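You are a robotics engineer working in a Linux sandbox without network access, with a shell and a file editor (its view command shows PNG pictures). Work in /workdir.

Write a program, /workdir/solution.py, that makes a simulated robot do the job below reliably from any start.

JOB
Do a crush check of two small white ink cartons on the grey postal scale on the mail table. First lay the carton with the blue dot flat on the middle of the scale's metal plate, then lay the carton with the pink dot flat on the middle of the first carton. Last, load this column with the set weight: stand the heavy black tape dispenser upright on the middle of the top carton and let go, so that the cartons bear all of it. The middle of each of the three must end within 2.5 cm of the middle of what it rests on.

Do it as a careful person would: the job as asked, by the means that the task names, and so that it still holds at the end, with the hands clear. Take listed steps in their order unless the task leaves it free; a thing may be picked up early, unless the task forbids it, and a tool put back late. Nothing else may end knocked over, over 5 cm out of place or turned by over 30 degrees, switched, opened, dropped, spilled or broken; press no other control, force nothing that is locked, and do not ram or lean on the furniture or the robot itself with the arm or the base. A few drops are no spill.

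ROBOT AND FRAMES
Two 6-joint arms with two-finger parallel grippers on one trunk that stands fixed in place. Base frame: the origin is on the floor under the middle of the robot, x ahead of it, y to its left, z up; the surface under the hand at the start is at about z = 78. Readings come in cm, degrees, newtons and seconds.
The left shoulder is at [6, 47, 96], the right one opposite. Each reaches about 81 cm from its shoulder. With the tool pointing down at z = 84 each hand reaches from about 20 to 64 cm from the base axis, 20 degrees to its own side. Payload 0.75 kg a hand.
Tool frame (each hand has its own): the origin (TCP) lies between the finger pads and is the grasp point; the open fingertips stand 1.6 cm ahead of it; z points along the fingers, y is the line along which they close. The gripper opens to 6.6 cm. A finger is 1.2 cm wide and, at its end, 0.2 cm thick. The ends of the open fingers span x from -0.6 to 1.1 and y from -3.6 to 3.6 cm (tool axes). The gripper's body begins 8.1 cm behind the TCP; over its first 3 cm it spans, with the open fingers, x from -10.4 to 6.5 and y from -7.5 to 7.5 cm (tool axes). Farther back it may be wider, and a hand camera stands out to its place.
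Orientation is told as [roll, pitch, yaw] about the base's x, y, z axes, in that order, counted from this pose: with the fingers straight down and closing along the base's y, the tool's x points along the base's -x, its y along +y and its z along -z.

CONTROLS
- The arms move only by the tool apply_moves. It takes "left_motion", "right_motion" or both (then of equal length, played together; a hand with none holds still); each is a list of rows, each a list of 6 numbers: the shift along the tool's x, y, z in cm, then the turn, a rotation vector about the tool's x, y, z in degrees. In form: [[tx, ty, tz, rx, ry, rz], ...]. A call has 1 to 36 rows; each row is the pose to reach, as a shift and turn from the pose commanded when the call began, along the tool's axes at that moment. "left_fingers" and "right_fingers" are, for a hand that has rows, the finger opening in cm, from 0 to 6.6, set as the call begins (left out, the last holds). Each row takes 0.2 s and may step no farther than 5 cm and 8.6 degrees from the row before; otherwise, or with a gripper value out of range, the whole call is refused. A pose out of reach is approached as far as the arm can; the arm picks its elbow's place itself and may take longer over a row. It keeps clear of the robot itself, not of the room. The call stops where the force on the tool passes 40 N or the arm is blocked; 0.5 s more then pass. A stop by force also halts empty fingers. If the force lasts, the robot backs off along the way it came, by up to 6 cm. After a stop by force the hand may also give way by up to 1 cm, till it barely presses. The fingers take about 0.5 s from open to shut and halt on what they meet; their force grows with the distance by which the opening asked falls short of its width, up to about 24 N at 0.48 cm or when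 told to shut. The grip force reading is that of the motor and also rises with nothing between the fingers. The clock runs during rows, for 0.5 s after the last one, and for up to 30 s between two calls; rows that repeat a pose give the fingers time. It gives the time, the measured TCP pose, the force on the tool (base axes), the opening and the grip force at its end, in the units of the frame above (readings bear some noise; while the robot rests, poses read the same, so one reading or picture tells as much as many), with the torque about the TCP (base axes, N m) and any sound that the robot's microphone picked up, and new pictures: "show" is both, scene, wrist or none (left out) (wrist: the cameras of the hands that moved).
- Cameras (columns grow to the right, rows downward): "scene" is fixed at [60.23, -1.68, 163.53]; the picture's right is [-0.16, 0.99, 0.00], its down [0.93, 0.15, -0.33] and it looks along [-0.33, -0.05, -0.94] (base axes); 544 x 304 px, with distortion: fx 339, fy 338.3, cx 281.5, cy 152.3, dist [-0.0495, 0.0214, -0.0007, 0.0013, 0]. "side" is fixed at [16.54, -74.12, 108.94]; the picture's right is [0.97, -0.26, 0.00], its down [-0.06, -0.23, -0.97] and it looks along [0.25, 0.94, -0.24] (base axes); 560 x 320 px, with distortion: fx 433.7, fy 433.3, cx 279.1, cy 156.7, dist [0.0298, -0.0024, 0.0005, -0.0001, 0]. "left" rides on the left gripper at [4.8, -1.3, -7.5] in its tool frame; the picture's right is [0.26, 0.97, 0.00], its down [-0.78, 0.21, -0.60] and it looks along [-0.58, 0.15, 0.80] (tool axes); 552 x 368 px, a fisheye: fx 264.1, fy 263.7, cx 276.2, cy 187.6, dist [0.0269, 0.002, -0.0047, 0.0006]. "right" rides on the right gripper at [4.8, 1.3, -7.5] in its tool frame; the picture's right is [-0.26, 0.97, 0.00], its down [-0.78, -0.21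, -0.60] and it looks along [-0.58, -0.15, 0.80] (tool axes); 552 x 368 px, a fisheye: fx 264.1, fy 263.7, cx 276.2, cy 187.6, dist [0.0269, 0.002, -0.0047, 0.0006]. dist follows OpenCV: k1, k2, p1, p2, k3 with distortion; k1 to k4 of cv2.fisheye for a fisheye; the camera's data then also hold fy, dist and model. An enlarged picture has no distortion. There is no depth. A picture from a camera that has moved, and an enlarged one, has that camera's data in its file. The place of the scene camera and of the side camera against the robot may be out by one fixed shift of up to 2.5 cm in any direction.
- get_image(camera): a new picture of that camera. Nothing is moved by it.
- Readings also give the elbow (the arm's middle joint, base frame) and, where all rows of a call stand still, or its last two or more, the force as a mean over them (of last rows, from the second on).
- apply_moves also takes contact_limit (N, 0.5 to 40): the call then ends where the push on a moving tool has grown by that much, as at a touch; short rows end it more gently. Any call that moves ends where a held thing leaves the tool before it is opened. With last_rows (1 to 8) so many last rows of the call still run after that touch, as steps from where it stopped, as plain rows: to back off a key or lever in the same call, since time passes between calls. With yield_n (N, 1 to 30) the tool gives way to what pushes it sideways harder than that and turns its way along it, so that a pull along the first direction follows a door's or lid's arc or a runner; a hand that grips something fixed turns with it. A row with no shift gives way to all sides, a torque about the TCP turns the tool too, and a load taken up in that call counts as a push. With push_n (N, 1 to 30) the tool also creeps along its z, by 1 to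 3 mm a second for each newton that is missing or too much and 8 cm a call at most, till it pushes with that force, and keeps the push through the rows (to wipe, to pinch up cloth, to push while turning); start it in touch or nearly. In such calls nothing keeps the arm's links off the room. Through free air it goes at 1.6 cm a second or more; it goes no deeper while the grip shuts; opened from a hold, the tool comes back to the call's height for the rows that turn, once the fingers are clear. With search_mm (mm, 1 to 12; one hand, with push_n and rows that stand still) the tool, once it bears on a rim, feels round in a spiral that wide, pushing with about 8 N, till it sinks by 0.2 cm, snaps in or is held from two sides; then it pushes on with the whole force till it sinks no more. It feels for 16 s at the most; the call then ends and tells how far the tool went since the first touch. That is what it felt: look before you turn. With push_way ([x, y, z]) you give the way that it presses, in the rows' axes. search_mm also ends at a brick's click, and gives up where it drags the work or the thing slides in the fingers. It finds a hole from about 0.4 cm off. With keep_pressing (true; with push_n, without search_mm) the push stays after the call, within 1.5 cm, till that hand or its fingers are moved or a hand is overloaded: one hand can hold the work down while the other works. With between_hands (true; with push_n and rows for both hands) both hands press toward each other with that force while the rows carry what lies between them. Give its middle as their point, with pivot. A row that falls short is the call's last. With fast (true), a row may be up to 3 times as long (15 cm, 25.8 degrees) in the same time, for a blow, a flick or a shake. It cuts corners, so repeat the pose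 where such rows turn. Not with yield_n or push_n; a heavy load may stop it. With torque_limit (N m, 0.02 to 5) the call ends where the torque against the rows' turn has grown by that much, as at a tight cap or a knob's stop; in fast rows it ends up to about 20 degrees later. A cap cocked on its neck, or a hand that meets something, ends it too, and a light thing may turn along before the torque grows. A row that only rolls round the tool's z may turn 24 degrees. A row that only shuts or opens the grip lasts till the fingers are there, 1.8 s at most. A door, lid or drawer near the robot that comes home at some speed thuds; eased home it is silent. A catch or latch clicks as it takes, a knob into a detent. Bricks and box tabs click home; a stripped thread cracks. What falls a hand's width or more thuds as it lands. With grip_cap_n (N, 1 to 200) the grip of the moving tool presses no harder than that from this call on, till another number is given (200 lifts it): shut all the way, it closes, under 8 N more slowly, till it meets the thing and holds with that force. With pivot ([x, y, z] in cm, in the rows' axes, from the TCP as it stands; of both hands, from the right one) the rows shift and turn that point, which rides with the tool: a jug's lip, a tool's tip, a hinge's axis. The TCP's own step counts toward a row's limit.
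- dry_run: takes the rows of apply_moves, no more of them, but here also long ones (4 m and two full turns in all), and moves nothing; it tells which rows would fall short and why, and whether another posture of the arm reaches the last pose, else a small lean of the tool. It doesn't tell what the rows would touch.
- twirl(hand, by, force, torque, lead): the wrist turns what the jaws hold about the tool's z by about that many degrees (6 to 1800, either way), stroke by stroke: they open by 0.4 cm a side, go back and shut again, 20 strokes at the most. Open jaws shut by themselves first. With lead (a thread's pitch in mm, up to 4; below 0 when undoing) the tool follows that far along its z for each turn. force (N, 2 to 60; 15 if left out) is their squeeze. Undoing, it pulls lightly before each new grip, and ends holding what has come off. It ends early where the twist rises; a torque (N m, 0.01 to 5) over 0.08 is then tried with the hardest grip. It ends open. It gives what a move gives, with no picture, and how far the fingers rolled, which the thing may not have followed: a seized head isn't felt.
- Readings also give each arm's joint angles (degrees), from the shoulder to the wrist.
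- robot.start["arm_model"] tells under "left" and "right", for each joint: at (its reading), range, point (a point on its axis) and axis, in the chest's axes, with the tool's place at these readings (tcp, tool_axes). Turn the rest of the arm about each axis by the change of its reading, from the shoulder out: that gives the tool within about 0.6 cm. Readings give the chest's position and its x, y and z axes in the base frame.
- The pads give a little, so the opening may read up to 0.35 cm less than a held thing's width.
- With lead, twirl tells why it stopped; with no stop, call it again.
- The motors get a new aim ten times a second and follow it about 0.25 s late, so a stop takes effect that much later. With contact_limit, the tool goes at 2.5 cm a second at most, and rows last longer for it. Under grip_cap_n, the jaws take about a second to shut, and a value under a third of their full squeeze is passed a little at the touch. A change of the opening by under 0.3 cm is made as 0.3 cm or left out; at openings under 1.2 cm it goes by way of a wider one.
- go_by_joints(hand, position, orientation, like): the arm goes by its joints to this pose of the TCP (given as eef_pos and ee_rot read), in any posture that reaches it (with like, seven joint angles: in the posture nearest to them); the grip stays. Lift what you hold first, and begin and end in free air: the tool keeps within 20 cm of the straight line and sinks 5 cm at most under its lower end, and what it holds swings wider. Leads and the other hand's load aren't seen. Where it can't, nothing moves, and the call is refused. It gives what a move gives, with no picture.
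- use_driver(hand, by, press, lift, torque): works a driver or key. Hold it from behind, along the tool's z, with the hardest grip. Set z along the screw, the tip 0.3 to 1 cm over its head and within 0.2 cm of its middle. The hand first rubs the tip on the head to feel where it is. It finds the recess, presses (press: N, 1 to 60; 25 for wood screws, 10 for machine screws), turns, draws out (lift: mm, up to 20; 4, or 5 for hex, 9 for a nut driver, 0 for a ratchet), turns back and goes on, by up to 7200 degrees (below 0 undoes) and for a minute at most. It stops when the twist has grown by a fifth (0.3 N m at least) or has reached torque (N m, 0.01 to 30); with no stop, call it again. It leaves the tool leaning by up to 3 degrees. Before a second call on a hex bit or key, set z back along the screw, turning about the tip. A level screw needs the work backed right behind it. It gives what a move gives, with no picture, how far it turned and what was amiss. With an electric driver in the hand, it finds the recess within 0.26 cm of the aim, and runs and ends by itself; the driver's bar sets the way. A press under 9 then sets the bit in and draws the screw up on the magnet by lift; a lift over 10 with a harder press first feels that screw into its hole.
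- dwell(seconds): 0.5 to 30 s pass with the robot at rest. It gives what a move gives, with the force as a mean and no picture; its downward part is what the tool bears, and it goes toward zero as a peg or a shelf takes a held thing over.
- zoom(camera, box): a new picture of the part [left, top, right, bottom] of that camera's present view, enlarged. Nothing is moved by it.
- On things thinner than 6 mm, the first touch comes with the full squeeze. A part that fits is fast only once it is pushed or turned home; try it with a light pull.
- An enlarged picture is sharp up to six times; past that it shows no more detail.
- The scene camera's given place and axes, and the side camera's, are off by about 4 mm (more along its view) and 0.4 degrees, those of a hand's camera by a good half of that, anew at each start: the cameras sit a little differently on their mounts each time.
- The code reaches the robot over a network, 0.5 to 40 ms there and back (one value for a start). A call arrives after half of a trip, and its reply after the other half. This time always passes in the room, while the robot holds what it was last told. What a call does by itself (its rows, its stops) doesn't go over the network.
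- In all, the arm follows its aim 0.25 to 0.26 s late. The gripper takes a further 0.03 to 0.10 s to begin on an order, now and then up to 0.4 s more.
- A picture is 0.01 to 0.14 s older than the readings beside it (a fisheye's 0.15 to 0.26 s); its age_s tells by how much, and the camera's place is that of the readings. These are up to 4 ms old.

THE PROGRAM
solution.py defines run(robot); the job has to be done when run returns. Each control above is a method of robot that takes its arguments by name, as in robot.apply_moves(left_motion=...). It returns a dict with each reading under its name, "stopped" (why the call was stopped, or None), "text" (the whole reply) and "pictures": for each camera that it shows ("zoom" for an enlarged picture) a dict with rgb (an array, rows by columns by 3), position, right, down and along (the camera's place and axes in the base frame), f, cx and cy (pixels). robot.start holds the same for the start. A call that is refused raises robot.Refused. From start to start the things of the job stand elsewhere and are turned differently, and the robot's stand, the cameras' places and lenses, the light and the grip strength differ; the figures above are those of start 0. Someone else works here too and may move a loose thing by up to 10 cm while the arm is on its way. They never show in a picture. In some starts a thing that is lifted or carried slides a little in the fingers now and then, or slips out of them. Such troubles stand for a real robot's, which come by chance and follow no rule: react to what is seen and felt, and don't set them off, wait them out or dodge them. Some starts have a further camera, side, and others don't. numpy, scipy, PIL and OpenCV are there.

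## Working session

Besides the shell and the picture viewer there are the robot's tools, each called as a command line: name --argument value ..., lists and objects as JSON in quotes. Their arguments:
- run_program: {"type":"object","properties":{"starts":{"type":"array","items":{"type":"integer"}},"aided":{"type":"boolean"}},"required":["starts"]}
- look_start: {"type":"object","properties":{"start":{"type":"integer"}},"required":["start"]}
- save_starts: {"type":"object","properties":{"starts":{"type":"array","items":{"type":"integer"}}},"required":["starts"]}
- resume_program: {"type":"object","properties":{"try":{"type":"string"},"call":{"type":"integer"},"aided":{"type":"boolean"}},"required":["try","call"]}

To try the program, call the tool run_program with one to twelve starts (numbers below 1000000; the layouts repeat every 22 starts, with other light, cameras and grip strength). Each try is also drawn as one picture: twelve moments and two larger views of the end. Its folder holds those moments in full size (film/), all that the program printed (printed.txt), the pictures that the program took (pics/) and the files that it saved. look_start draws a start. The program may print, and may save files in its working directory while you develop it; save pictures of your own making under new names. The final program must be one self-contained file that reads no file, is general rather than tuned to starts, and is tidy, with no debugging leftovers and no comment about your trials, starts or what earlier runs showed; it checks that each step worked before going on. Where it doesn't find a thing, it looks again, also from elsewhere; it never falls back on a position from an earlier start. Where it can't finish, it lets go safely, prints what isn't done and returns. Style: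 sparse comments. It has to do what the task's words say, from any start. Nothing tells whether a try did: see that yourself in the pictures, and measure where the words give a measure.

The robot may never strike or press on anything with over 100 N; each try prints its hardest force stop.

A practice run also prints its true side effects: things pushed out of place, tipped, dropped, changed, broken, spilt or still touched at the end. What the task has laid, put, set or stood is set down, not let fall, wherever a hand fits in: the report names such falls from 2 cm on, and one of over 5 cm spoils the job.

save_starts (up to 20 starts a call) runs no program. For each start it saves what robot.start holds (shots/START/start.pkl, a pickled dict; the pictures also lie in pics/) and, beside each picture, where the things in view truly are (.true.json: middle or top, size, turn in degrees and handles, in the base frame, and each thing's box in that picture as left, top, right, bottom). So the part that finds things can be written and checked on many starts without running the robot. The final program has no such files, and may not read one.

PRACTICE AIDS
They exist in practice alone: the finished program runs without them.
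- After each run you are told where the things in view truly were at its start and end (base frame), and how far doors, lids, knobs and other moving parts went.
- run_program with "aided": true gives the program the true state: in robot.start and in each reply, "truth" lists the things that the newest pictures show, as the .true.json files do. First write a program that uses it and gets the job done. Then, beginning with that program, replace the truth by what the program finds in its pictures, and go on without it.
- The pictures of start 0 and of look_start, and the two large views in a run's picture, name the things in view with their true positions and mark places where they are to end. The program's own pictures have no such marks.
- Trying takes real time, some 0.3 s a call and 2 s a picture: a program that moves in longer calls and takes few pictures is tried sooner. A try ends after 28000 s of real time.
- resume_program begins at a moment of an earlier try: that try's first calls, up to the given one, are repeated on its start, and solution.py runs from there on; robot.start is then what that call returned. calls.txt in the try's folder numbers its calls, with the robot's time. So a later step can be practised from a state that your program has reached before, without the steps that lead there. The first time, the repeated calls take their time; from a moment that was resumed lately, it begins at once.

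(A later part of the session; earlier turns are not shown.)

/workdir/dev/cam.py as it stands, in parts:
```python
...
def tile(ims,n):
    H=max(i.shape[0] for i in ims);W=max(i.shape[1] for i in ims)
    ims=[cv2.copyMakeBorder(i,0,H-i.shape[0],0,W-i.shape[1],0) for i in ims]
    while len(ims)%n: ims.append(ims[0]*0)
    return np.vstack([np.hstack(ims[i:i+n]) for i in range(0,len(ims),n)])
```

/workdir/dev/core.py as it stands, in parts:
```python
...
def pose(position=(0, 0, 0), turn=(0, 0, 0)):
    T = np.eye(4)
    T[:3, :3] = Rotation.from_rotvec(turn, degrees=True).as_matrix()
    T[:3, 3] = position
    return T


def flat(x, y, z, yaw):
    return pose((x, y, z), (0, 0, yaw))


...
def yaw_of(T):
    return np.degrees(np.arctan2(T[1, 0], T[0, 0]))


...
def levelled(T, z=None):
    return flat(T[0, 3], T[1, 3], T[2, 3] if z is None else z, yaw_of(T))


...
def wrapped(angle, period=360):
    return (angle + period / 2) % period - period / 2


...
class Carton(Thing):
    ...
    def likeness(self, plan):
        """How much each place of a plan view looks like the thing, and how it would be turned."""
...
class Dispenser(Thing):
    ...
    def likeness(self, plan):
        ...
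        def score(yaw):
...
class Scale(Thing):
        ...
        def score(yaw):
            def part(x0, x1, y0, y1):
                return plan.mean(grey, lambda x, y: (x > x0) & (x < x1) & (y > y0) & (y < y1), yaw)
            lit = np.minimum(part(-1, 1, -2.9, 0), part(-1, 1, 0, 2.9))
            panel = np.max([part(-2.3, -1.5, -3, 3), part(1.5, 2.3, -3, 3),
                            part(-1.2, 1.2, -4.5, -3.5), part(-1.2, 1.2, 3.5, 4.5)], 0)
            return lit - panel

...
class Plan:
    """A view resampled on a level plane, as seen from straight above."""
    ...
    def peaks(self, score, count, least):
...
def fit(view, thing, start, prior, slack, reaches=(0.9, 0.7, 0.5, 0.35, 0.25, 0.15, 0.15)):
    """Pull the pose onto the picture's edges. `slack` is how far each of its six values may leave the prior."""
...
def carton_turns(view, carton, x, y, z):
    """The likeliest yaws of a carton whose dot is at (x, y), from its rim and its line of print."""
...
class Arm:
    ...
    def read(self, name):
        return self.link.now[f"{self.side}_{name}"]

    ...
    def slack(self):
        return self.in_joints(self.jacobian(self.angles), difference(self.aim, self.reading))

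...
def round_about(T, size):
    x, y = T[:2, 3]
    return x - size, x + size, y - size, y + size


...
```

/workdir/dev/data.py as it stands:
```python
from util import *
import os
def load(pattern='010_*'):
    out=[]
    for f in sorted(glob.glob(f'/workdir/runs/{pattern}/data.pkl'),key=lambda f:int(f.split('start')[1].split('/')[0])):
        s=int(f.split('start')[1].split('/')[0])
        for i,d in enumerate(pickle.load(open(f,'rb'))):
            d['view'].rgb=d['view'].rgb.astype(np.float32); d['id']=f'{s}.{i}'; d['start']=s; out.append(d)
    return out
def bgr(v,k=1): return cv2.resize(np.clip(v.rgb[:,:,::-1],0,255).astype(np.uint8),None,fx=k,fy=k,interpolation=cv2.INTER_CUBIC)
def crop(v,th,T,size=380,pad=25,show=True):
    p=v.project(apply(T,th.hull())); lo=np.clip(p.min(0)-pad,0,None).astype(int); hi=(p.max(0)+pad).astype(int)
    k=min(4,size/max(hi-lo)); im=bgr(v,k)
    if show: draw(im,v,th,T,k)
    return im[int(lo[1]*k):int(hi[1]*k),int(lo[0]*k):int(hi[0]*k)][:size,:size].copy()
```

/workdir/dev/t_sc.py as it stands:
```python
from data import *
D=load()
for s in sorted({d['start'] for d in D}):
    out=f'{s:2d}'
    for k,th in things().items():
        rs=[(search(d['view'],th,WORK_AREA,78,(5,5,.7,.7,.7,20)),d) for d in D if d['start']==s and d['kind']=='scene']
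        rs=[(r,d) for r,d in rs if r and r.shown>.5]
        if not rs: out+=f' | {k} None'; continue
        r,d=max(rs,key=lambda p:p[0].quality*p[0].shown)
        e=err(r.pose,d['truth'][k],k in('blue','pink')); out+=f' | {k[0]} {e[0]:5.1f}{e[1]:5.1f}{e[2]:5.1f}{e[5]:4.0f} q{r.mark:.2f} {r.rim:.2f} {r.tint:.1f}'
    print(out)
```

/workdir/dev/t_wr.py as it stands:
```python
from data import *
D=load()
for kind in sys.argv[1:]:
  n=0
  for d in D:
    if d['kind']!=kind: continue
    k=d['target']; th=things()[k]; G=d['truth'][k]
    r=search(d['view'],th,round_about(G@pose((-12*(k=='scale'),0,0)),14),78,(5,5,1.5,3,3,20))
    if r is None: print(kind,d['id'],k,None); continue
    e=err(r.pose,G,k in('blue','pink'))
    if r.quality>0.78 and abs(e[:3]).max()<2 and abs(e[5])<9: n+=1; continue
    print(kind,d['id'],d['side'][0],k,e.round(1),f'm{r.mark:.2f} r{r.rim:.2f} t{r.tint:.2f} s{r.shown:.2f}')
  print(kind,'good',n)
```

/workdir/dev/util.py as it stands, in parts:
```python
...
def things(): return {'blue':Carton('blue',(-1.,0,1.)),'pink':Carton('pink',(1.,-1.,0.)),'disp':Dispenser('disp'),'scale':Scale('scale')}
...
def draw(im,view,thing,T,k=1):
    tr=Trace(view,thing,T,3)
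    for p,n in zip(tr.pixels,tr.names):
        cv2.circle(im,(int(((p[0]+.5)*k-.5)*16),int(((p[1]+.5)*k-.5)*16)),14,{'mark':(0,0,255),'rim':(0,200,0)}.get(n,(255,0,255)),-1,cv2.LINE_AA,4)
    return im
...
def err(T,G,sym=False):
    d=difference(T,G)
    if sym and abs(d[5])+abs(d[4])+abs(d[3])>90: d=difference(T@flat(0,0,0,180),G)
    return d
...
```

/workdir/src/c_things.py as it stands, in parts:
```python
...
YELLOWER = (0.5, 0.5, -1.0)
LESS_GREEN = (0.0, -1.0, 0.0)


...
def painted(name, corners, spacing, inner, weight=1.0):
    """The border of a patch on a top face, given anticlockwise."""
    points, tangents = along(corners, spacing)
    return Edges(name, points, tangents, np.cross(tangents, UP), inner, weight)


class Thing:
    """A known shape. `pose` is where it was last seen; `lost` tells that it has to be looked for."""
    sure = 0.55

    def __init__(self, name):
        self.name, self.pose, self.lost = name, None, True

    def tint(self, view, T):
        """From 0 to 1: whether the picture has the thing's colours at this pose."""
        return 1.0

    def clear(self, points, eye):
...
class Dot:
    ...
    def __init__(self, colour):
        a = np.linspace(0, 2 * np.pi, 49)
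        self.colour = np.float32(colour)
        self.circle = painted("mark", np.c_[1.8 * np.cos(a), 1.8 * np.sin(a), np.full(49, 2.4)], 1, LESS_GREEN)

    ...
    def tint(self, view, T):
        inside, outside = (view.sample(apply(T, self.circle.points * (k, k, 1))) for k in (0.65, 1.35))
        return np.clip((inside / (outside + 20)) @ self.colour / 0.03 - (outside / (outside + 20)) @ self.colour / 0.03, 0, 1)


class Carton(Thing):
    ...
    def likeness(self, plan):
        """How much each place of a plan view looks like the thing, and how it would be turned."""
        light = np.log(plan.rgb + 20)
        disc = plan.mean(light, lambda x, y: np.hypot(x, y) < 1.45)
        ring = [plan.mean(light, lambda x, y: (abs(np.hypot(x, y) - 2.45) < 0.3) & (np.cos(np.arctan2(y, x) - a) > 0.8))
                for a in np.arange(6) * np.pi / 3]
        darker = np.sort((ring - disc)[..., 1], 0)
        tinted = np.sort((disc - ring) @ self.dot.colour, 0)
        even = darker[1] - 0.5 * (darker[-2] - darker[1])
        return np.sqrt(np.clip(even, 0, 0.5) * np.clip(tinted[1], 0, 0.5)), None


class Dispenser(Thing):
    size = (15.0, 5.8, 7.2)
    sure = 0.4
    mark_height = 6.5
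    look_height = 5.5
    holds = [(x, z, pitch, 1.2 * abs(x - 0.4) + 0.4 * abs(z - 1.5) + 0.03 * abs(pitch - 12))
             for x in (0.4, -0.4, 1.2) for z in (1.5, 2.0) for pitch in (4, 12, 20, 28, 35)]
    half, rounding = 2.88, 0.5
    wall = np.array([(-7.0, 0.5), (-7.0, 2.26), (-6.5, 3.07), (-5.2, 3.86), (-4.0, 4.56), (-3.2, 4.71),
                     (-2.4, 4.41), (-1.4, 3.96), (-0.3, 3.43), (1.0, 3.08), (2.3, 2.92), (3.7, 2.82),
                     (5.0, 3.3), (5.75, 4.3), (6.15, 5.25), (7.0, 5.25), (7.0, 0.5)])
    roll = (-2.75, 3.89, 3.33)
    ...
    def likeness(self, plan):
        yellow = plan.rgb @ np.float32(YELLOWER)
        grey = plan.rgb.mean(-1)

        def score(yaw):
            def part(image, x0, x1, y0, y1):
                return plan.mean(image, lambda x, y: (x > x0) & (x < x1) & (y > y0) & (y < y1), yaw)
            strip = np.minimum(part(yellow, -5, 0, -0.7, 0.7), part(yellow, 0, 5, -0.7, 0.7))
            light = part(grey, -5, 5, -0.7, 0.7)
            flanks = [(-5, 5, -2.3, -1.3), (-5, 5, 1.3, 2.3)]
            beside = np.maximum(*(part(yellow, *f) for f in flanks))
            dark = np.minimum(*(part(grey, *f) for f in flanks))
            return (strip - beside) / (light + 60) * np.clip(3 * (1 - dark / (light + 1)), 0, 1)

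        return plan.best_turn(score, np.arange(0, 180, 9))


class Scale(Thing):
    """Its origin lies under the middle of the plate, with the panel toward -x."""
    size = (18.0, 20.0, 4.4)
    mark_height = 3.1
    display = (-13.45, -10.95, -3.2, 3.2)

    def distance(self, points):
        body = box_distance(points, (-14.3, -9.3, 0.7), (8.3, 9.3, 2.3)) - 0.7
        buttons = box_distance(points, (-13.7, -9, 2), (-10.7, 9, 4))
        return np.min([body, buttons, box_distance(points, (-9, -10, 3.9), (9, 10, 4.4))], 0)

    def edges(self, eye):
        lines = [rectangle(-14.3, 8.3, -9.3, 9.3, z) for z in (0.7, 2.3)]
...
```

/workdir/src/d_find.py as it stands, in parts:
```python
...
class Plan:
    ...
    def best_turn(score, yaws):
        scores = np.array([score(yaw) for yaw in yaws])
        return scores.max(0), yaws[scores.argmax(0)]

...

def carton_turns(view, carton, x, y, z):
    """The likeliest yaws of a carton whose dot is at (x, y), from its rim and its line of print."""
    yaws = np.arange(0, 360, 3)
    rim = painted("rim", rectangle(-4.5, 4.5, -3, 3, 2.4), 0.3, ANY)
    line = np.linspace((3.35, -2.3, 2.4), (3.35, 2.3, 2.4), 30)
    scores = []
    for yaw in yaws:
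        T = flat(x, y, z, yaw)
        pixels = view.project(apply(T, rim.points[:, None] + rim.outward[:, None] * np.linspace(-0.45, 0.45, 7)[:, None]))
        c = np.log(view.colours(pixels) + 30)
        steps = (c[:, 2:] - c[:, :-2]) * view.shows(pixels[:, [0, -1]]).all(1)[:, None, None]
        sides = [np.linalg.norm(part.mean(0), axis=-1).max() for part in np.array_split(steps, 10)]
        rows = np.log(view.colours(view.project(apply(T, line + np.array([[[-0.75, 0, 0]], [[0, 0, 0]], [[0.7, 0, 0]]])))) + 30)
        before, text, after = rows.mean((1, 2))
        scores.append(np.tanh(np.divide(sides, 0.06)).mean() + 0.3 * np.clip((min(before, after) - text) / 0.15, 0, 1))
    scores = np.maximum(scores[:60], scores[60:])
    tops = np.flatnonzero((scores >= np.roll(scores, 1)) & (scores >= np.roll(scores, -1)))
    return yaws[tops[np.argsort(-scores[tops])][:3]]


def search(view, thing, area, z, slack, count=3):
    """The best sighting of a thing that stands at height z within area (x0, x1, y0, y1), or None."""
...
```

```bash
cd /workdir/dev; cat > t7.py <<'E'
from data import *
import core
D={d['id']:d for d in load()}
out=[]
for i,k in (('4.5','blue'),('4.7','pink'),('17.7','pink'),('11.6','blue'),('4.8','pink'),('6.5','blue')):
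    d=D[i]; v=d['view']; th=things()[k]; G=d['truth'][k]
    plan=Plan(v,80.4,round_about(G,14)); score,_=th.likeness(plan)
    a,b=next(plan.peaks(score,1,0)); st=flat(plan.xs[a],plan.ys[b],78,0)
    dot=fit(v,th.dot,st,st,(3,3,1.5,.1,.1,.1),(1.,.6,.3))
    y=carton_turns(v,th,*dot.pose[:3,3])
    r=fit(v,th,flat(*dot.pose[:3,3],yaw_of(G)),G,(5,5,1.5,3,3,20))
    print(i,st[:3,3],dot.pose[:3,3],dot.mark,y,yaw_of(G)%180,score.max(),err(r.pose,G,1),r.mark,r.rim)
    im=bgr(v); draw(im,v,th,r.pose); im[v.open==0]//=2; out.append(im)
cv2.imwrite('m1.png',tile(out,3))
E
python t7.py
```

```text
4.5 [32.25  0.2  78.  ] [32.96  0.81 77.41] 1.0 [ 90  84 102] 0.0 0.5 [-0.72 -0.01 -0.49 -2.73  3.41  4.02] 1.0 0.9432575927761934
4.7 [51.35  0.6  78.  ] [51.34  0.62 77.43] 1.0 [90 78 96] 0.0 0.3084662 [-0.4  -0.11 -0.47 -3.05  2.03  2.75] 1.0 0.8072797413099905
17.7 [ 57.8 -17.9  78. ] [ 58.48 -17.78  77.66] 1.0 [117  93  87] 0.0 0.25373763 [ 0.   -0.54 -0.17 -3.28  0.89  2.97] 1.0 0.8723404255319149
11.6 [ 33.1  -13.75  78.  ] [ 33.02 -13.44  78.23] 1.0 [96 90 84] 0.0 0.5 [-0.43  1.16  0.06  2.48 -1.58  0.23] 1.0 0.9879772764040254
4.8 [50.1  0.6 78. ] [49.53  0.43 79.01] 0.5218371421024187 [162 153 105] 0.0 0.18184873 [-1.99 -0.45  0.64 -3.34  2.39  2.87] 0.48851799696665404 0.7269035504682789
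6.5 [37.25 -9.75 78.  ] [37.59 -9.67 78.34] 1.0 [  0 102  93] 0.0 0.5 [-0.3   0.88  0.22  1.41 -0.91  1.26] 1.0 0.7361655605557811
```

View /workdir/dev/m1.png

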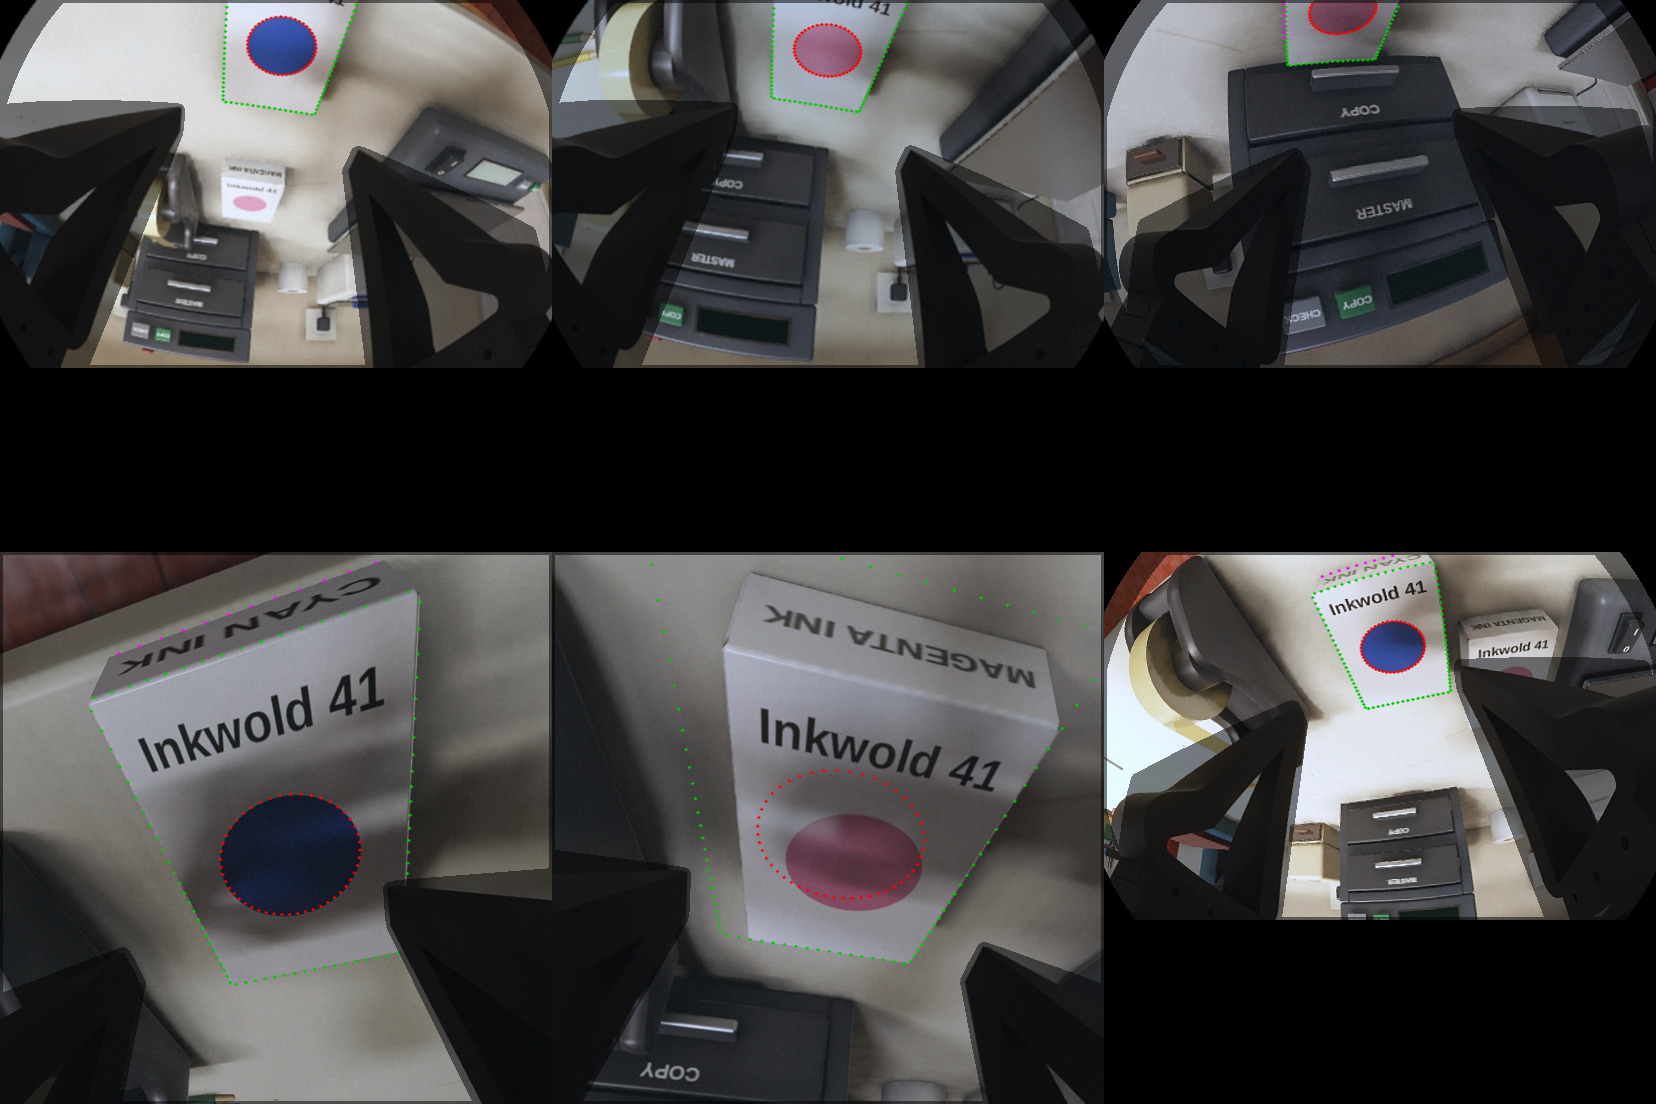

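```bash
cd /workdir; python - <<'E'
p='src/c_things.py'; s=open(p).read()
s=s.replace('LESS_GREEN = (0.0, -1.0, 0.0)\n','')
s=s.replace('''        self.circle = painted("mark", np.c_[1.8 * np.cos(a), 1.8 * np.sin(a), np.full(49, 2.4)], 1, LESS_GREEN)''',
'''        inner = 0.7 * np.maximum(self.colour, 0) - (0, 1, 0)
        self.circle = painted("mark", np.c_[1.8 * np.cos(a), 1.8 * np.sin(a), np.full(49, 2.4)], 1, inner)''')
s=s.replace('''        return np.clip((inside / (outside + 20)) @ self.colour / 0.03 - (outside / (outside + 20)) @ self.colour / 0.03, 0, 1)''',
'''        return np.clip(np.log((inside + 20) / (outside + 20)) @ self.colour / 0.03, 0, 1)''')
s=s.replace('''        return np.sqrt(np.clip(even, 0, 0.5) * np.clip(tinted[1], 0, 0.5)), None
''','''        return np.sqrt(np.clip(even, 0, 0.5) * np.clip(tinted[1], 0, 0.5)), np.zeros_like(even)

    def guesses(self, view, mark, slack):
        """Poses to try, given the likely pose of the thing's mark."""
        dot = fit(view, self.dot, mark, mark, (3, 3, slack[2], 0.1, 0.1, 0.1), (1.0, 0.6, 0.3))
        first = 0 if self.pose is None else yaw_of(self.pose)
        return [flat(*dot.pose[:3, 3], first + turn) for turn in range(0, 180, 20) if dot.mark > 0.4]
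''')
s=s.replace('''        return plan.best_turn(score, np.arange(0, 180, 9))


class Scale''','''        return plan.best_turn(score, np.arange(0, 180, 9))

    def guesses(self, view, mark, slack):
        return [mark @ flat(0, 0, 0, half) @ pose((s, 0, 0)) for s in (0.5, -0.9, 1.9, -2.3) for half in (0, 180)]


class Scale''')
s=s.rstrip('\n')+'''

    def guesses(self, view, mark, slack):
        return [mark @ flat(0, 0, 0, half + turn) @ pose((12.2, 0, 0)) for turn in (0, -6, 6, -12, 12) for half in (0, 180)]


'''
s=s.replace("    sure = 0.55\n","    sure, certain = 0.55, 0.85\n").replace("    sure = 0.4\n","    sure, certain = 0.4, 0.75\n")
s=s.replace("    mark_height = 3.1\n","    sure, certain = 0.65, 0.75\n    mark_height = 3.1\n")
open(p,'w').write(s)
p='src/d_find.py'; s=open(p).read()
a=s.index('def carton_turns')
s=s[:a]+'''def search(view, thing, area, z, slack):
    """The best sighting of a thing that stands at height z within area (x0, x1, y0, y1), or None."""
    plan = Plan(view, z + thing.mark_height, area)
    score, yaws = thing.likeness(plan)
    best = None
    for i, j in plan.peaks(score, 3, max(0.012, 0.3 * (score * plan.seen).max())):
        for guess in thing.guesses(view, flat(plan.xs[i], plan.ys[j], z, yaws[i, j]), slack):
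            seen = fit(view, thing, guess, levelled(guess, z), slack)
            if seen.shown > 0.45 and (best is None or seen.quality > best.quality):
                best = seen
                if best.quality > thing.certain:
                    return best
    return best


'''
open(p,'w').write(s)
E
cd dev; sh build.sh; (time python t_sc.py) & python t_wr.py plate hover close > /tmp/w.txt; wait; cat /tmp/w.txt
```

```text
 2 | b  -2.2  0.7  0.9  -0 q0.93 1.00 1.0 | p  -1.8  0.7  1.0  -0 q1.00 1.00 1.0 | d  -2.2 -0.2  0.2   3 q0.92 0.59 1.0 | s  -1.9  0.8  1.2  -0 q1.00 1.00 1.0
 4 | b  -1.0 -1.8  0.5   0 q1.00 0.99 1.0 | p  -0.8 -1.7  0.5   0 q1.00 1.00 1.0 | d  -0.4 -2.3 -0.3   2 q0.89 0.62 1.0 | s  -1.1 -1.4  1.0   0 q1.00 1.00 1.0
 6 | b   0.1  1.4 -0.2   0 q1.00 1.00 1.0 | p   0.1  1.4 -0.2   0 q1.00 1.00 1.0 | d   0.3  1.3 -0.4   1 q0.98 0.62 1.0 | s   0.2  1.6 -0.6  -0 q1.00 0.97 1.0
11 | b  -1.4 -0.4  0.2   0 q1.00 1.00 1.0 | p  -1.3 -0.2  0.3   0 q1.00 1.00 1.0 | d  -1.3 -0.4  0.0  -1 q1.00 0.70 1.0 | s  -1.5 -0.0  0.2   0 q1.00 0.99 1.0
12 | b  10.5-12.5 -0.0  42 q0.78 0.48 1.0 | p   0.5 -2.5  0.3  -0 q1.00 1.00 1.0 | d   0.5 -2.7  0.2   0 q0.90 0.56 1.0 | s   0.6 -2.3  0.5  -0 q1.00 1.00 1.0
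17 | b  -0.3 -1.0  0.6  -0 q1.00 1.00 1.0 | p  -0.1 -1.1  0.4  -0 q1.00 0.86 1.0 | d  -0.3 -1.6 -0.2   2 q0.96 0.66 1.0 | s  -0.2 -1.0  1.1  -0 q1.00 0.97 1.0
19 | b  -1.2  1.0  0.7   0 q1.00 1.00 1.0 | p  -0.9  1.0  1.0   0 q1.00 1.00 1.0 | d  -1.3  0.3 -0.2   1 q0.96 0.64 1.0 | s  -0.8  1.0  1.5   0 q1.00 0.94 1.0
31 | b   2.1 -0.6  0.9  -0 q1.00 1.00 1.0 | p   2.3 -0.9  0.8  -0 q1.00 1.00 1.0 | d   2.0 -1.0  0.2   1 q0.96 0.62 1.0 | s   2.1 -0.5  1.5  -0 q0.95 0.84 1.0
34 | b  -1.8  0.5  0.2  -0 q1.00 1.00 1.0 | p  -1.8  0.4  0.1  -0 q1.00 1.00 1.0 | d  -1.7  0.2 -0.3   2 q0.95 0.73 1.0 | s  -1.8  0.6 -0.6   0 q1.00 0.89 1.0
37 | b   1.6 -0.5  0.6  -0 q1.00 0.99 1.0 | p   1.8 -0.3  0.7   0 q1.00 1.00 1.0 | d   1.7 -0.6  0.4  -0 q0.95 0.71 1.0 | s   1.6 -0.1  1.2   0 q1.00 0.99 1.0
plate 17.3 l scale [ -25.6   -1.6    0.2   -2.5   -1.6 -174.7] m0.86 r0.72 t1.00 s0.69
plate 34.3 l scale [-0.2 -0.8 -0.4 -1.7 -0.1  0.9] m0.86 r0.87 t1.00 s0.88
plate 37.3 l scale [-25.5   0.2   0.6   5.9  -0.  178.5] m0.86 r0.66 t1.00 s0.70
plate good 7
hover 6.5 r blue [-0.3  0.9  0.2  1.4 -0.9  1.3] m1.00 r0.74 t1.00 s0.98
hover 17.9 r blue [ 6.7  4.4 -0.6 -0.1 -0.1 37.1] m0.39 r0.53 t1.00 s0.81
hover good 28
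close 2.8 r pink [ 2.9 -0.5 -0.  -0.5  1.6 -1. ] m1.00 r0.85 t1.00 s0.87
close 11.8 r pink [-0.4  0.8  0.4  0.3 -1.9 58.7] m1.00 r0.60 t1.00 s0.97
close 12.6 l blue [-0.5 -0.4 -0.1 -2.4  0.5  0.5] m1.00 r0.77 t1.00 s0.99
close 17.6 r blue [ 3.  -3.7 -0.1 -2.3  0.1  2.4] m1.00 r0.90 t1.00 s0.92
close 17.8 r pink [ 0.1 -0.3 -0.3 -3.3 -0.6  3.4] m0.79 r0.88 t1.00 s0.90
close good 23
real	1m15.314s
user	1m14.583s
sys	0m0.449s
```

```bash
cd /workdir/dev; cat > t7.py <<'E'
from data import *
import core
D={d['id']:d for d in load()}
out=[]
for i,k in (('17.3','scale'),('37.3','scale'),('11.8','pink'),('17.8','pink')):
    d=D[i]; v=d['view']; th=things()[k]; G=d['truth'][k]; slack=(5,5,1.5,3,3,20)
    plan=Plan(v,78+th.mark_height,round_about(G@pose((-12*(k=='scale'),0,0)),14)); score,yaws=th.likeness(plan)
    a,b=next(plan.peaks(score,1,0)); st=flat(plan.xs[a],plan.ys[b],78,yaws[a,b])
    gs=[g for g in th.guesses(v,st,slack) if abs(wrapped(yaw_of(g)-yaw_of(G),360 if k=='scale' else 180))<25]
    for g in gs:
        r=fit(v,th,g,levelled(g,78),slack); print(i,err(g,G,k!='scale').round(1),err(r.pose,G,k!='scale').round(1),round(r.mark,2),round(r.rim,2))
    r=fit(v,th,gs[0],levelled(gs[0],78),slack)
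    im=bgr(v); draw(im,v,th,r.pose); im[v.open==0]//=2; out.append(im)
cv2.imwrite('m1.png',tile(out,2))
E
python t7.py
```

```text
17.3 [-1.  0.  0.  0.  0.  0.] [-1.3  0.5  0.2 -3.5 -0.   4.9] 0.5 0.71
17.3 [-1.1 -1.3  0.   0.   0.  -6. ] [-1.1 -1.2 -0.1  1.2 -0.1 -4.4] 0.36 0.46
17.3 [-1.1  1.3  0.   0.   0.   6. ] [-1.4  0.9  0.1 -0.9  0.2  5.9] 0.57 0.7
17.3 [ -1.3  -2.5   0.    0.    0.  -12. ] [ -1.1  -2.6  -0.2   1.6  -1.2 -10.9] 0.23 0.43
17.3 [-1.3  2.5  0.   0.   0.  12. ] [-1.4  1.3  0.6  1.1 -0.7  7.6] 0.68 0.56
37.3 [-0.5  0.2  0.   0.   0.   0. ] [-1.  -0.4  1.1 -1.4 -2.6 -1.5] 0.64 0.69
37.3 [-0.6 -1.   0.   0.   0.  -6. ] [-1.  -0.4  1.1 -1.8 -2.8 -1.5] 0.64 0.67
37.3 [-0.6  1.5  0.   0.   0.   6. ] [-0.8  0.7  0.6 -0.3 -1.6  3.3] 0.45 0.28
37.3 [ -0.8  -2.3   0.    0.    0.  -12. ] [ -0.9  -2.5   0.7  -1.7  -1.7 -11.5] 0.4 0.34
37.3 [-0.8  2.8  0.   0.   0.  12. ] [-0.8  2.4  0.1 -0.1 -0.7 11. ] 0.29 0.32
11.8 [-0.5  0.7  0.5  0.   0.   0. ] [-0.7  0.5  0.6 -1.9 -1.4 -0.8] 0.67 0.81
11.8 [-0.5  0.7  0.5  0.   0.  20. ] [-0.4  0.8  0.4  1.1 -1.6 14.1] 1.0 0.4
11.8 [ -0.5   0.7   0.5   0.    0.  -20. ] [ -0.4   0.8   0.4   1.4  -1.1 -15.2] 1.0 0.44
17.8 [-0.1 -0.1 -0.2  0.   0.   0. ] [ 0.1 -0.3 -0.3 -3.3 -0.6  3.4] 0.79 0.88
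17.8 [-0.1 -0.1 -0.2  0.   0.  20. ] [-0.1 -0.3 -0.2 -3.  -0.6  9.9] 1.0 0.53
17.8 [ -0.1  -0.1  -0.2   0.    0.  -20. ] [ -0.1  -0.3  -0.2  -2.3  -1.1 -18.6] 1.0 0.53
```

View /workdir/dev/m1.png

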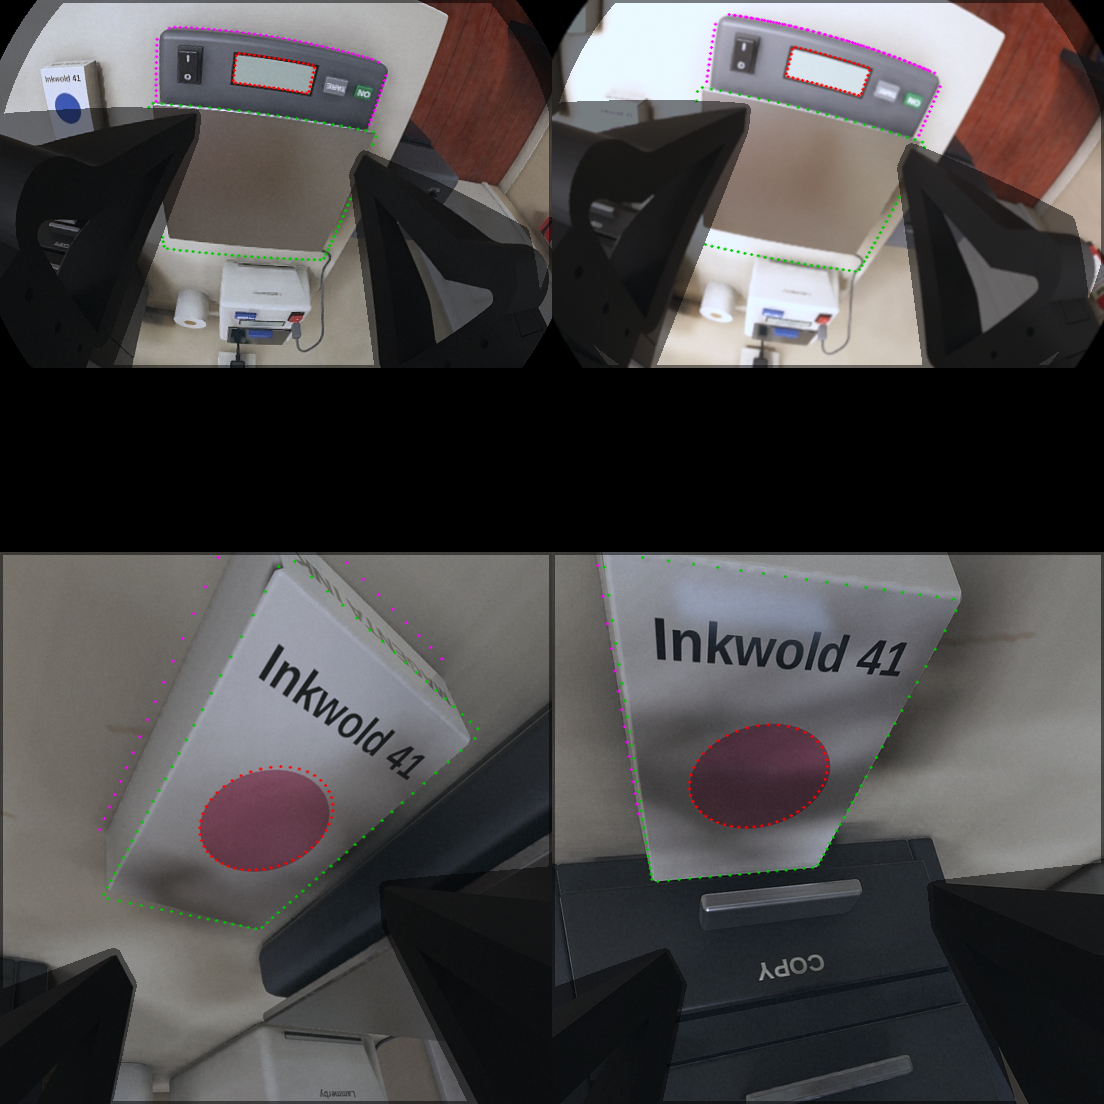

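```bash
cd /workdir/dev; cat > t7.py <<'E'
from data import *
import core
D={d['id']:d for d in load()}
slack=(5,5,1.5,3,3,20)
for R in [(0.9, 0.7, 0.5, 0.35, 0.25, 0.15, 0.15),(1.5,1.2,0.9, 0.7, 0.5, 0.35, 0.25, 0.15, 0.15),(2.2,1.8,1.5,1.2,0.9, 0.7, 0.5, 0.35, 0.25, 0.15, 0.15),(0.9,0.9,0.9,0.7,0.7, 0.5,0.5, 0.35, 0.25, 0.15, 0.15)]:
  print(R)
  for i,k in (('17.3','scale'),('37.3','scale'),('19.3','scale'),('11.8','pink'),('17.8','pink')):
    d=D[i]; v=d['view']; th=things()[k]; G=d['truth'][k]
    plan=Plan(v,78+th.mark_height,round_about(G@pose((-12*(k=='scale'),0,0)),14)); score,yaws=th.likeness(plan)
    a,b=next(plan.peaks(score,1,0)); st=flat(plan.xs[a],plan.ys[b],78,yaws[a,b])
    gs=[g for g in th.guesses(v,st,slack) if abs(wrapped(yaw_of(g)-yaw_of(G),360 if k=='scale' else 180))<25]
    rs=[fit(v,th,g,levelled(g,78),slack,R) for g in gs]; r=max(rs,key=lambda r:r.quality)
    print(' ',i,[round(float(r.quality),2) for r in rs],err(r.pose,G,k!='scale').round(1))
d=D['11.8']; G=d['truth']['pink']; 
for dz in (-.5,0,.5): r=fit(d['view'],things()['pink'],pose((-.3,.8,dz))@G,G,slack); print(err(r.pose,G,1),r.mark,r.rim)
E
python t7.py; cat ../runs/010_start11/printed.txt
```

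```text
(0.9, 0.7, 0.5, 0.35, 0.25, 0.15, 0.15)
  17.3 [0.35, 0.16, 0.4, 0.1, 0.38] [-1.4  0.9  0.1 -0.9  0.2  5.9]
  37.3 [0.44, 0.42, 0.13, 0.14, 0.09] [-1.  -0.4  1.1 -1.4 -2.6 -1.5]
  19.3 [0.39, 0.84, 0.3, 0.36, 0.11] [-0.8 -0.5 -0.9 -0.5  2.4 -2.2]
  11.8 [0.54, 0.4, 0.44] [-0.7  0.5  0.6 -1.9 -1.4 -0.8]
  17.8 [0.7, 0.53, 0.53] [ 0.1 -0.3 -0.3 -3.3 -0.6  3.4]
(1.5, 1.2, 0.9, 0.7, 0.5, 0.35, 0.25, 0.15, 0.15)
  17.3 [0.82, 0.84, 0.46, 0.09, 0.41] [-1.4  0.6 -1.  -2.2  3.6  5.4]
  37.3 [0.81, 0.81, 0.83, 0.81, 0.21] [-1.1 -0.4 -1.  -1.1  3.1 -1.3]
  19.3 [0.84, 0.84, 0.85, 0.84, 0.1] [-0.8 -0.5 -0.9 -0.5  2.4 -2.2]
  11.8 [0.55, 0.33, 0.45] [-0.7  0.5  0.6 -1.9 -1.4 -0.8]
  17.8 [0.56, 0.56, 0.51] [ 0.  -0.3 -0.3 -2.9 -0.2  3.6]
(2.2, 1.8, 1.5, 1.2, 0.9, 0.7, 0.5, 0.35, 0.25, 0.15, 0.15)
  17.3 [0.82, 0.84, 0.82, 0.14, 0.82] [-1.4  0.6 -1.  -2.2  3.6  5.4]
  37.3 [0.81, 0.81, 0.83, 0.81, 0.83] [-1.1 -0.4 -1.  -1.1  3.1 -1.3]
  19.3 [0.84, 0.84, 0.85, 0.84, 0.85] [-0.8 -0.5 -0.9 -0.5  2.4 -2.2]
  11.8 [0.55, 0.55, 0.54] [-0.7  0.5  0.6 -1.9 -1.4 -0.8]
  17.8 [0.56, 0.56, 0.7] [ 0.1 -0.3 -0.3 -3.3 -0.6  3.4]
(0.9, 0.9, 0.9, 0.7, 0.7, 0.5, 0.5, 0.35, 0.25, 0.15, 0.15)
  17.3 [0.46, 0.16, 0.45, 0.17, 0.41] [-1.4  0.6  1.  -2.5 -2.3  5.3]
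  37.3 [0.45, 0.44, 0.44, 0.17, 0.13] [-1.  -0.4  1.1 -1.4 -2.6 -1.4]
  19.3 [0.37, 0.84, 0.39, 0.39, 0.11] [-0.8 -0.5 -0.9 -0.5  2.4 -2.2]
  11.8 [0.54, 0.4, 0.44] [-0.7  0.5  0.6 -1.9 -1.4 -0.8]
  17.8 [0.56, 0.56, 0.49] [ 0.  -0.3 -0.3 -2.9 -0.2  3.6]
[-0.66  0.52  0.64 -1.9  -1.42 -0.84] 0.6666666666666666 0.8229177040468433
[-0.37  0.82  0.33  0.79 -1.14 -0.65] 0.9375 0.9403539453539275
[-0.37  0.82  0.33  0.79 -1.14 -0.65] 0.9375 0.9404023298310384
67s
```

```bash
cd /workdir; grep -n -B9 -A5 "touch" runs/008_start1/log.txt | cut -c1-170 | head -70; grep -c "" runs/008_start1/log.txt; sed -n '/^TAKE/,/^SET_DOWN/p' runs/008_start1/log.txt | cut -c1-150 | head -45
```

```text
344-    fit blue carton: (35.7,-7.1,81.4 y92 t5.4) m0.58 r0.67 s0.84  TRUE(36.0,-7.4,81.0 y92 t1)@91
345-    fit blue carton: (35.5,-7.5,81.1 y94 t20.2) m0.52 r0.61 s0.78  TRUE(36.0,-7.4,81.0 y92 t1)@91
346-    fit blue carton: (35.9,-5.8,81.2 y89 t29.7) m0.26 r0.57 s0.85  TRUE(36.0,-7.4,81.0 y92 t1)@91
347-    held after [0.37 0.18 2.05] [-1.43 -0.71  0.17]
348-  #92 244.8s r 6r [35.95 -7.33 81.28] F[1.4 0.6 5.2] o5.78 
349-  #93 246.0s r 3r [35.9  -7.29 80.88] F[3.6 3.8 5.2] o5.78 
350-  #94 247.1s r 3r [35.9  -7.33 80.52] F[1.9 2.2 5.2] o5.78 
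351-  #95 248.2s r 3r [35.93 -7.28 80.23] F[0.6 2.  6.1] o5.78 
352-  #96 249.3s r 3r [36.08 -7.09 80.25] F[-11.4 -13.    6.4] o5.78 
353:    touch True 0.19 miss [-0.27 -0.15 -0.1 ] lag [[-0.1, -2.4, -0.7, -0.2, -0.5, -0.2], [0.2, -0.3, 0.2, 0.3, 0.1, -0.1]]
354-  #97 250.1s r 1r [36.1  -7.08 80.27] F[-1.6 -2.2 -2.9] o5.78 
355-  fingers 6.6
356-  #98 251.6s r 5r [36.13 -7.04 80.29] F[ 4.9  7.3 -0.8] o6.59 
357-  #99 253.9s r 9r [36.16 -7.02 83.18] F[-1.6 -1.7 -9.5] o6.59 
358-  #100 255.7s r 6r [35.69 -7.38 88.02] F[ 5.1  7.4 -7. ] o6.59 
--
397-    held after [0.65 0.02 2.46] [0.33 0.15 0.08]
398-    fit scale: (51.2,17.4,77.9 y-0 t0.2) m0.00 r1.00 s0.13  TRUE(51.0,17.0,78.0 y0 t0)@115
399-  #116 287.3s l 5r [50.7  17.12 86.5 ] F[ 2.4 -1.2  5. ] o5.78 
400-  #117 288.6s l 4r [50.69 17.11 85.86] F[-1.1  1.2  3.7] o5.78 
401-  #118 289.8s l 3r [50.54 17.19 85.53] F[ 2.9 -0.4  5.5] o5.78 
402-  #119 290.9s l 3r [50.49 17.19 84.92] F[-9.3  7.6  3.1] o5.78 
403-  #120 292.0s l 3r [50.64 16.93 84.96] F[ 2.4 -1.3  4.6] o5.78 
404-  #121 293.1s l 3r [50.66 16.99 84.76] F[ 0.6 -2.3  7.7] o5.78 
405-  #122 294.2s l 3r [50.73 16.95 84.6 ] F[ 1.3 -2.4 11.8] o5.78 
406:    touch True -0.09 miss [-0.17 -0.08  0.15] lag [[-0.3, -2.0, -0.3, 0.0, -0.3, -0.1], [0.1, -0.5, 0.0, 0.3, 0.1, 0.1]]
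407-  #123 295.0s l 1r [50.73 16.95 84.62] F[ 2.1 -1.5  2.6] o5.78 
408-  fingers 6.6
409-  #124 297.1s l 5r [50.71 16.91 84.63] F[ 1.9 -2.   0.9] o6.59 
410-  #125 299.4s l 9r [50.58 17.09 86.86] F[-0.6 -0.3 -8.2] o6.59 
411-  #126 301.2s l 6r [50.63 17.13 92.71] F[ 9.  -5.1 -4.5] o6.59 
--
453-    fit pink carton: (51.5,16.2,88.4 y-34 t23.1) m0.25 r0.55 s0.87  TRUE(50.8,16.4,88.3 y-34 t1)@140
454-    held after [ 0.48 -0.01  2.15] [ 0.38 -0.55  0.28]
455-    fit scale: (51.3,17.4,77.9 y0 t0.6) m0.00 r0.97 s0.16  TRUE(51.0,17.0,78.0 y0 t0)@140
456-  #141 323.3s l 7r [50.65 16.97 88.2 ] F[ 2.5 -0.8  6.3] o5.78 
457-  #142 324.5s l 3r [50.57 16.86 87.88] F[ 1.7 -0.2  5.7] o5.78 
458-  #143 325.6s l 3r [50.6  16.75 87.43] F[ 0.8 -0.3  4.7] o5.78 
459-  #144 326.7s l 3r [50.7  16.97 87.07] F[ 2.2 -2.4  4.7] o5.78 
460-  #145 327.8s l 3r [50.73 16.95 86.98] F[ 1.9 -2.   6.9] o5.78 
461-  #146 329.0s l 3r [50.79 16.86 86.83] F[ 2.5 -1.3  8. ] o5.78 
462:    touch True -0.09 miss [-0.15  0.04  0.15] lag [[-0.1, -2.8, -0.1, -0.3, -0.4, -0.1], [0.2, -0.4, -0.0, -0.0, -0.0, 0.1]]
463-  #147 329.7s l 1r [50.78 16.85 86.83] F[-3.3  3.2 -2.1] o5.78 
464-  fingers 6.6
465-  #148 331.8s l 5r [50.78 16.8  86.84] F[-1.1  0.1 -0.5] o6.59 
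466-  #149 334.2s l 9r [50.68 16.97 89.77] F[ 0.4  0.6 -9. ] o6.59 
467-  #150 335.9s l 6r [50.62 17.   94.55] F[-3.5  3.1  1.1] o6.59 
534
TAKE
LINE_UP
  #81 226.2s r 7r [39.42 -9.5  83.15] F[2.6 4.3 6.5] o6.59 
  #82 zoom {'camera': 'right', 'box': [139, 0, 414, 210]}
    fit blue carton: (39.4,-9.6,78.1 y0 t1.0) m1.00 r0.95 s1.00  TRUE(39.9,-10.4,78.0 y0 t0)@82
    error right [-2.27  0.77 -0.65] -> (39.4,-9.7,78.1 y-0 t0.0) mount [-0.04 -0.01 -0.06] 1.00
  #83 227.4s r 3r [39.05 -9.83 82.46] F[ 9.2 12.2 -1.8] o6.59 
  #84 228.8s r 4r [39.09 -9.71 82.92] F[10.8 14.4 -4.3] o6.59 
  #85 230.1s r 4r [39.17 -9.71 82.55] F[1.4 4.1 5.8] o6.59 
  #86 231.6s r 5r [39.19 -9.64 81.27] F[2.5 4.4 5.7] o6.59 
  #87 233.0s r 4r [39.17 -9.78 80.14] F[-1.7  0.1  5.2] o6.59 
  fingers 0
  #88 234.9s r 5r [39.18 -9.79 80.07] F[-1.  -1.3  5.2] o5.78 
  #89 236.4s r 5r [39.17 -9.9  81.02] F[-0.9 -3.1 -9. ] o5.78 
SET_DOWN
TAKE
LINE_UP
  #105 270.1s l 7r [36.56 -7.16 83.5 ] F[ 2.2 -4.   5. ] o6.59 
  #106 zoom {'camera': 'left', 'box': [137, 0, 414, 209]}
    fit blue carton: (36.5,-7.1,78.2 y90 t0.6) m1.00 r0.97 s1.00  TRUE(36.2,-7.3,78.0 y91 t0)@106
    error left [ 1.14 -1.7  -0.29] -> (36.4,-7.1,78.2 y90 t0.0) mount [-0.14  0.16  0.35] 0.98
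  #107 271.3s l 3r [36.47 -6.72 82.62] F[ 10.5 -13.7  -1.2] o6.59 
  #108 272.7s l 4r [36.45 -6.86 83.07] F[  6.5 -10.3  -3.1] o6.59 
  #109 274.0s l 4r [36.37 -6.91 82.52] F[ 2.1 -3.6  4.7] o6.59 
  #110 275.3s l 4r [36.36 -6.94 81.37] F[ 2.  -1.5  4.7] o6.59 
  #111 276.6s l 4r [36.35 -6.92 80.3 ] F[ 2.6 -3.3  4.8] o6.59 
  fingers 0
  #112 278.4s l 5r [36.36 -6.94 80.24] F[-2.8  1.5  5.1] o5.78 
  #113 279.9s l 5r [36.15 -6.69 80.38] F[-3.5  3.3 -5.8] o5.78 
SET_DOWN
TAKE
LINE_UP
  #130 306.9s l 7r [47.94  0.79 82.86] F[-1.4  1.8  5.3] o6.59 
  #131 zoom {'camera': 'left', 'box': [137, 0, 414, 209]}
    fit pink carton: (48.0,0.6,77.9 y-0 t0.7) m1.00 r0.96 s1.00  TRUE(47.9,0.1,78.0 y0 t0)@131
    error left [ 1.61 -2.3   0.24] -> (47.9,0.6,77.9 y-0 t0.0) mount [-0.14  0.16  0.35] 0.98
  #132 308.1s l 3r [47.72  0.7  82.47] F[ 20.8 -25.6  -3.5] o6.59 
  #133 309.2s l 3r [47.72  0.65 82.98] F[ 19.8 -25.3  -3.1] o6.59 
  #134 310.5s l 4r [47.57  0.73 81.77] F[-15.1  20.8   1.4] o6.59 
  #135 311.9s l 4r [47.68  0.7  81.02] F[-15.5  18.4   3.3] o6.59 
  #136 313.2s l 4r [47.77  0.62 80.05] F[-6.8  7.4  3.6] o6.59 
  fingers 0
  #137 314.9s l 5r [47.76  0.6  80.03] F[-8.9 10.6  4.5] o5.78 
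  #138 316.4s l 5r [47.95  0.29 81.76] F[  7.9 -10.   -6.8] o5.78 
SET_DOWN
```

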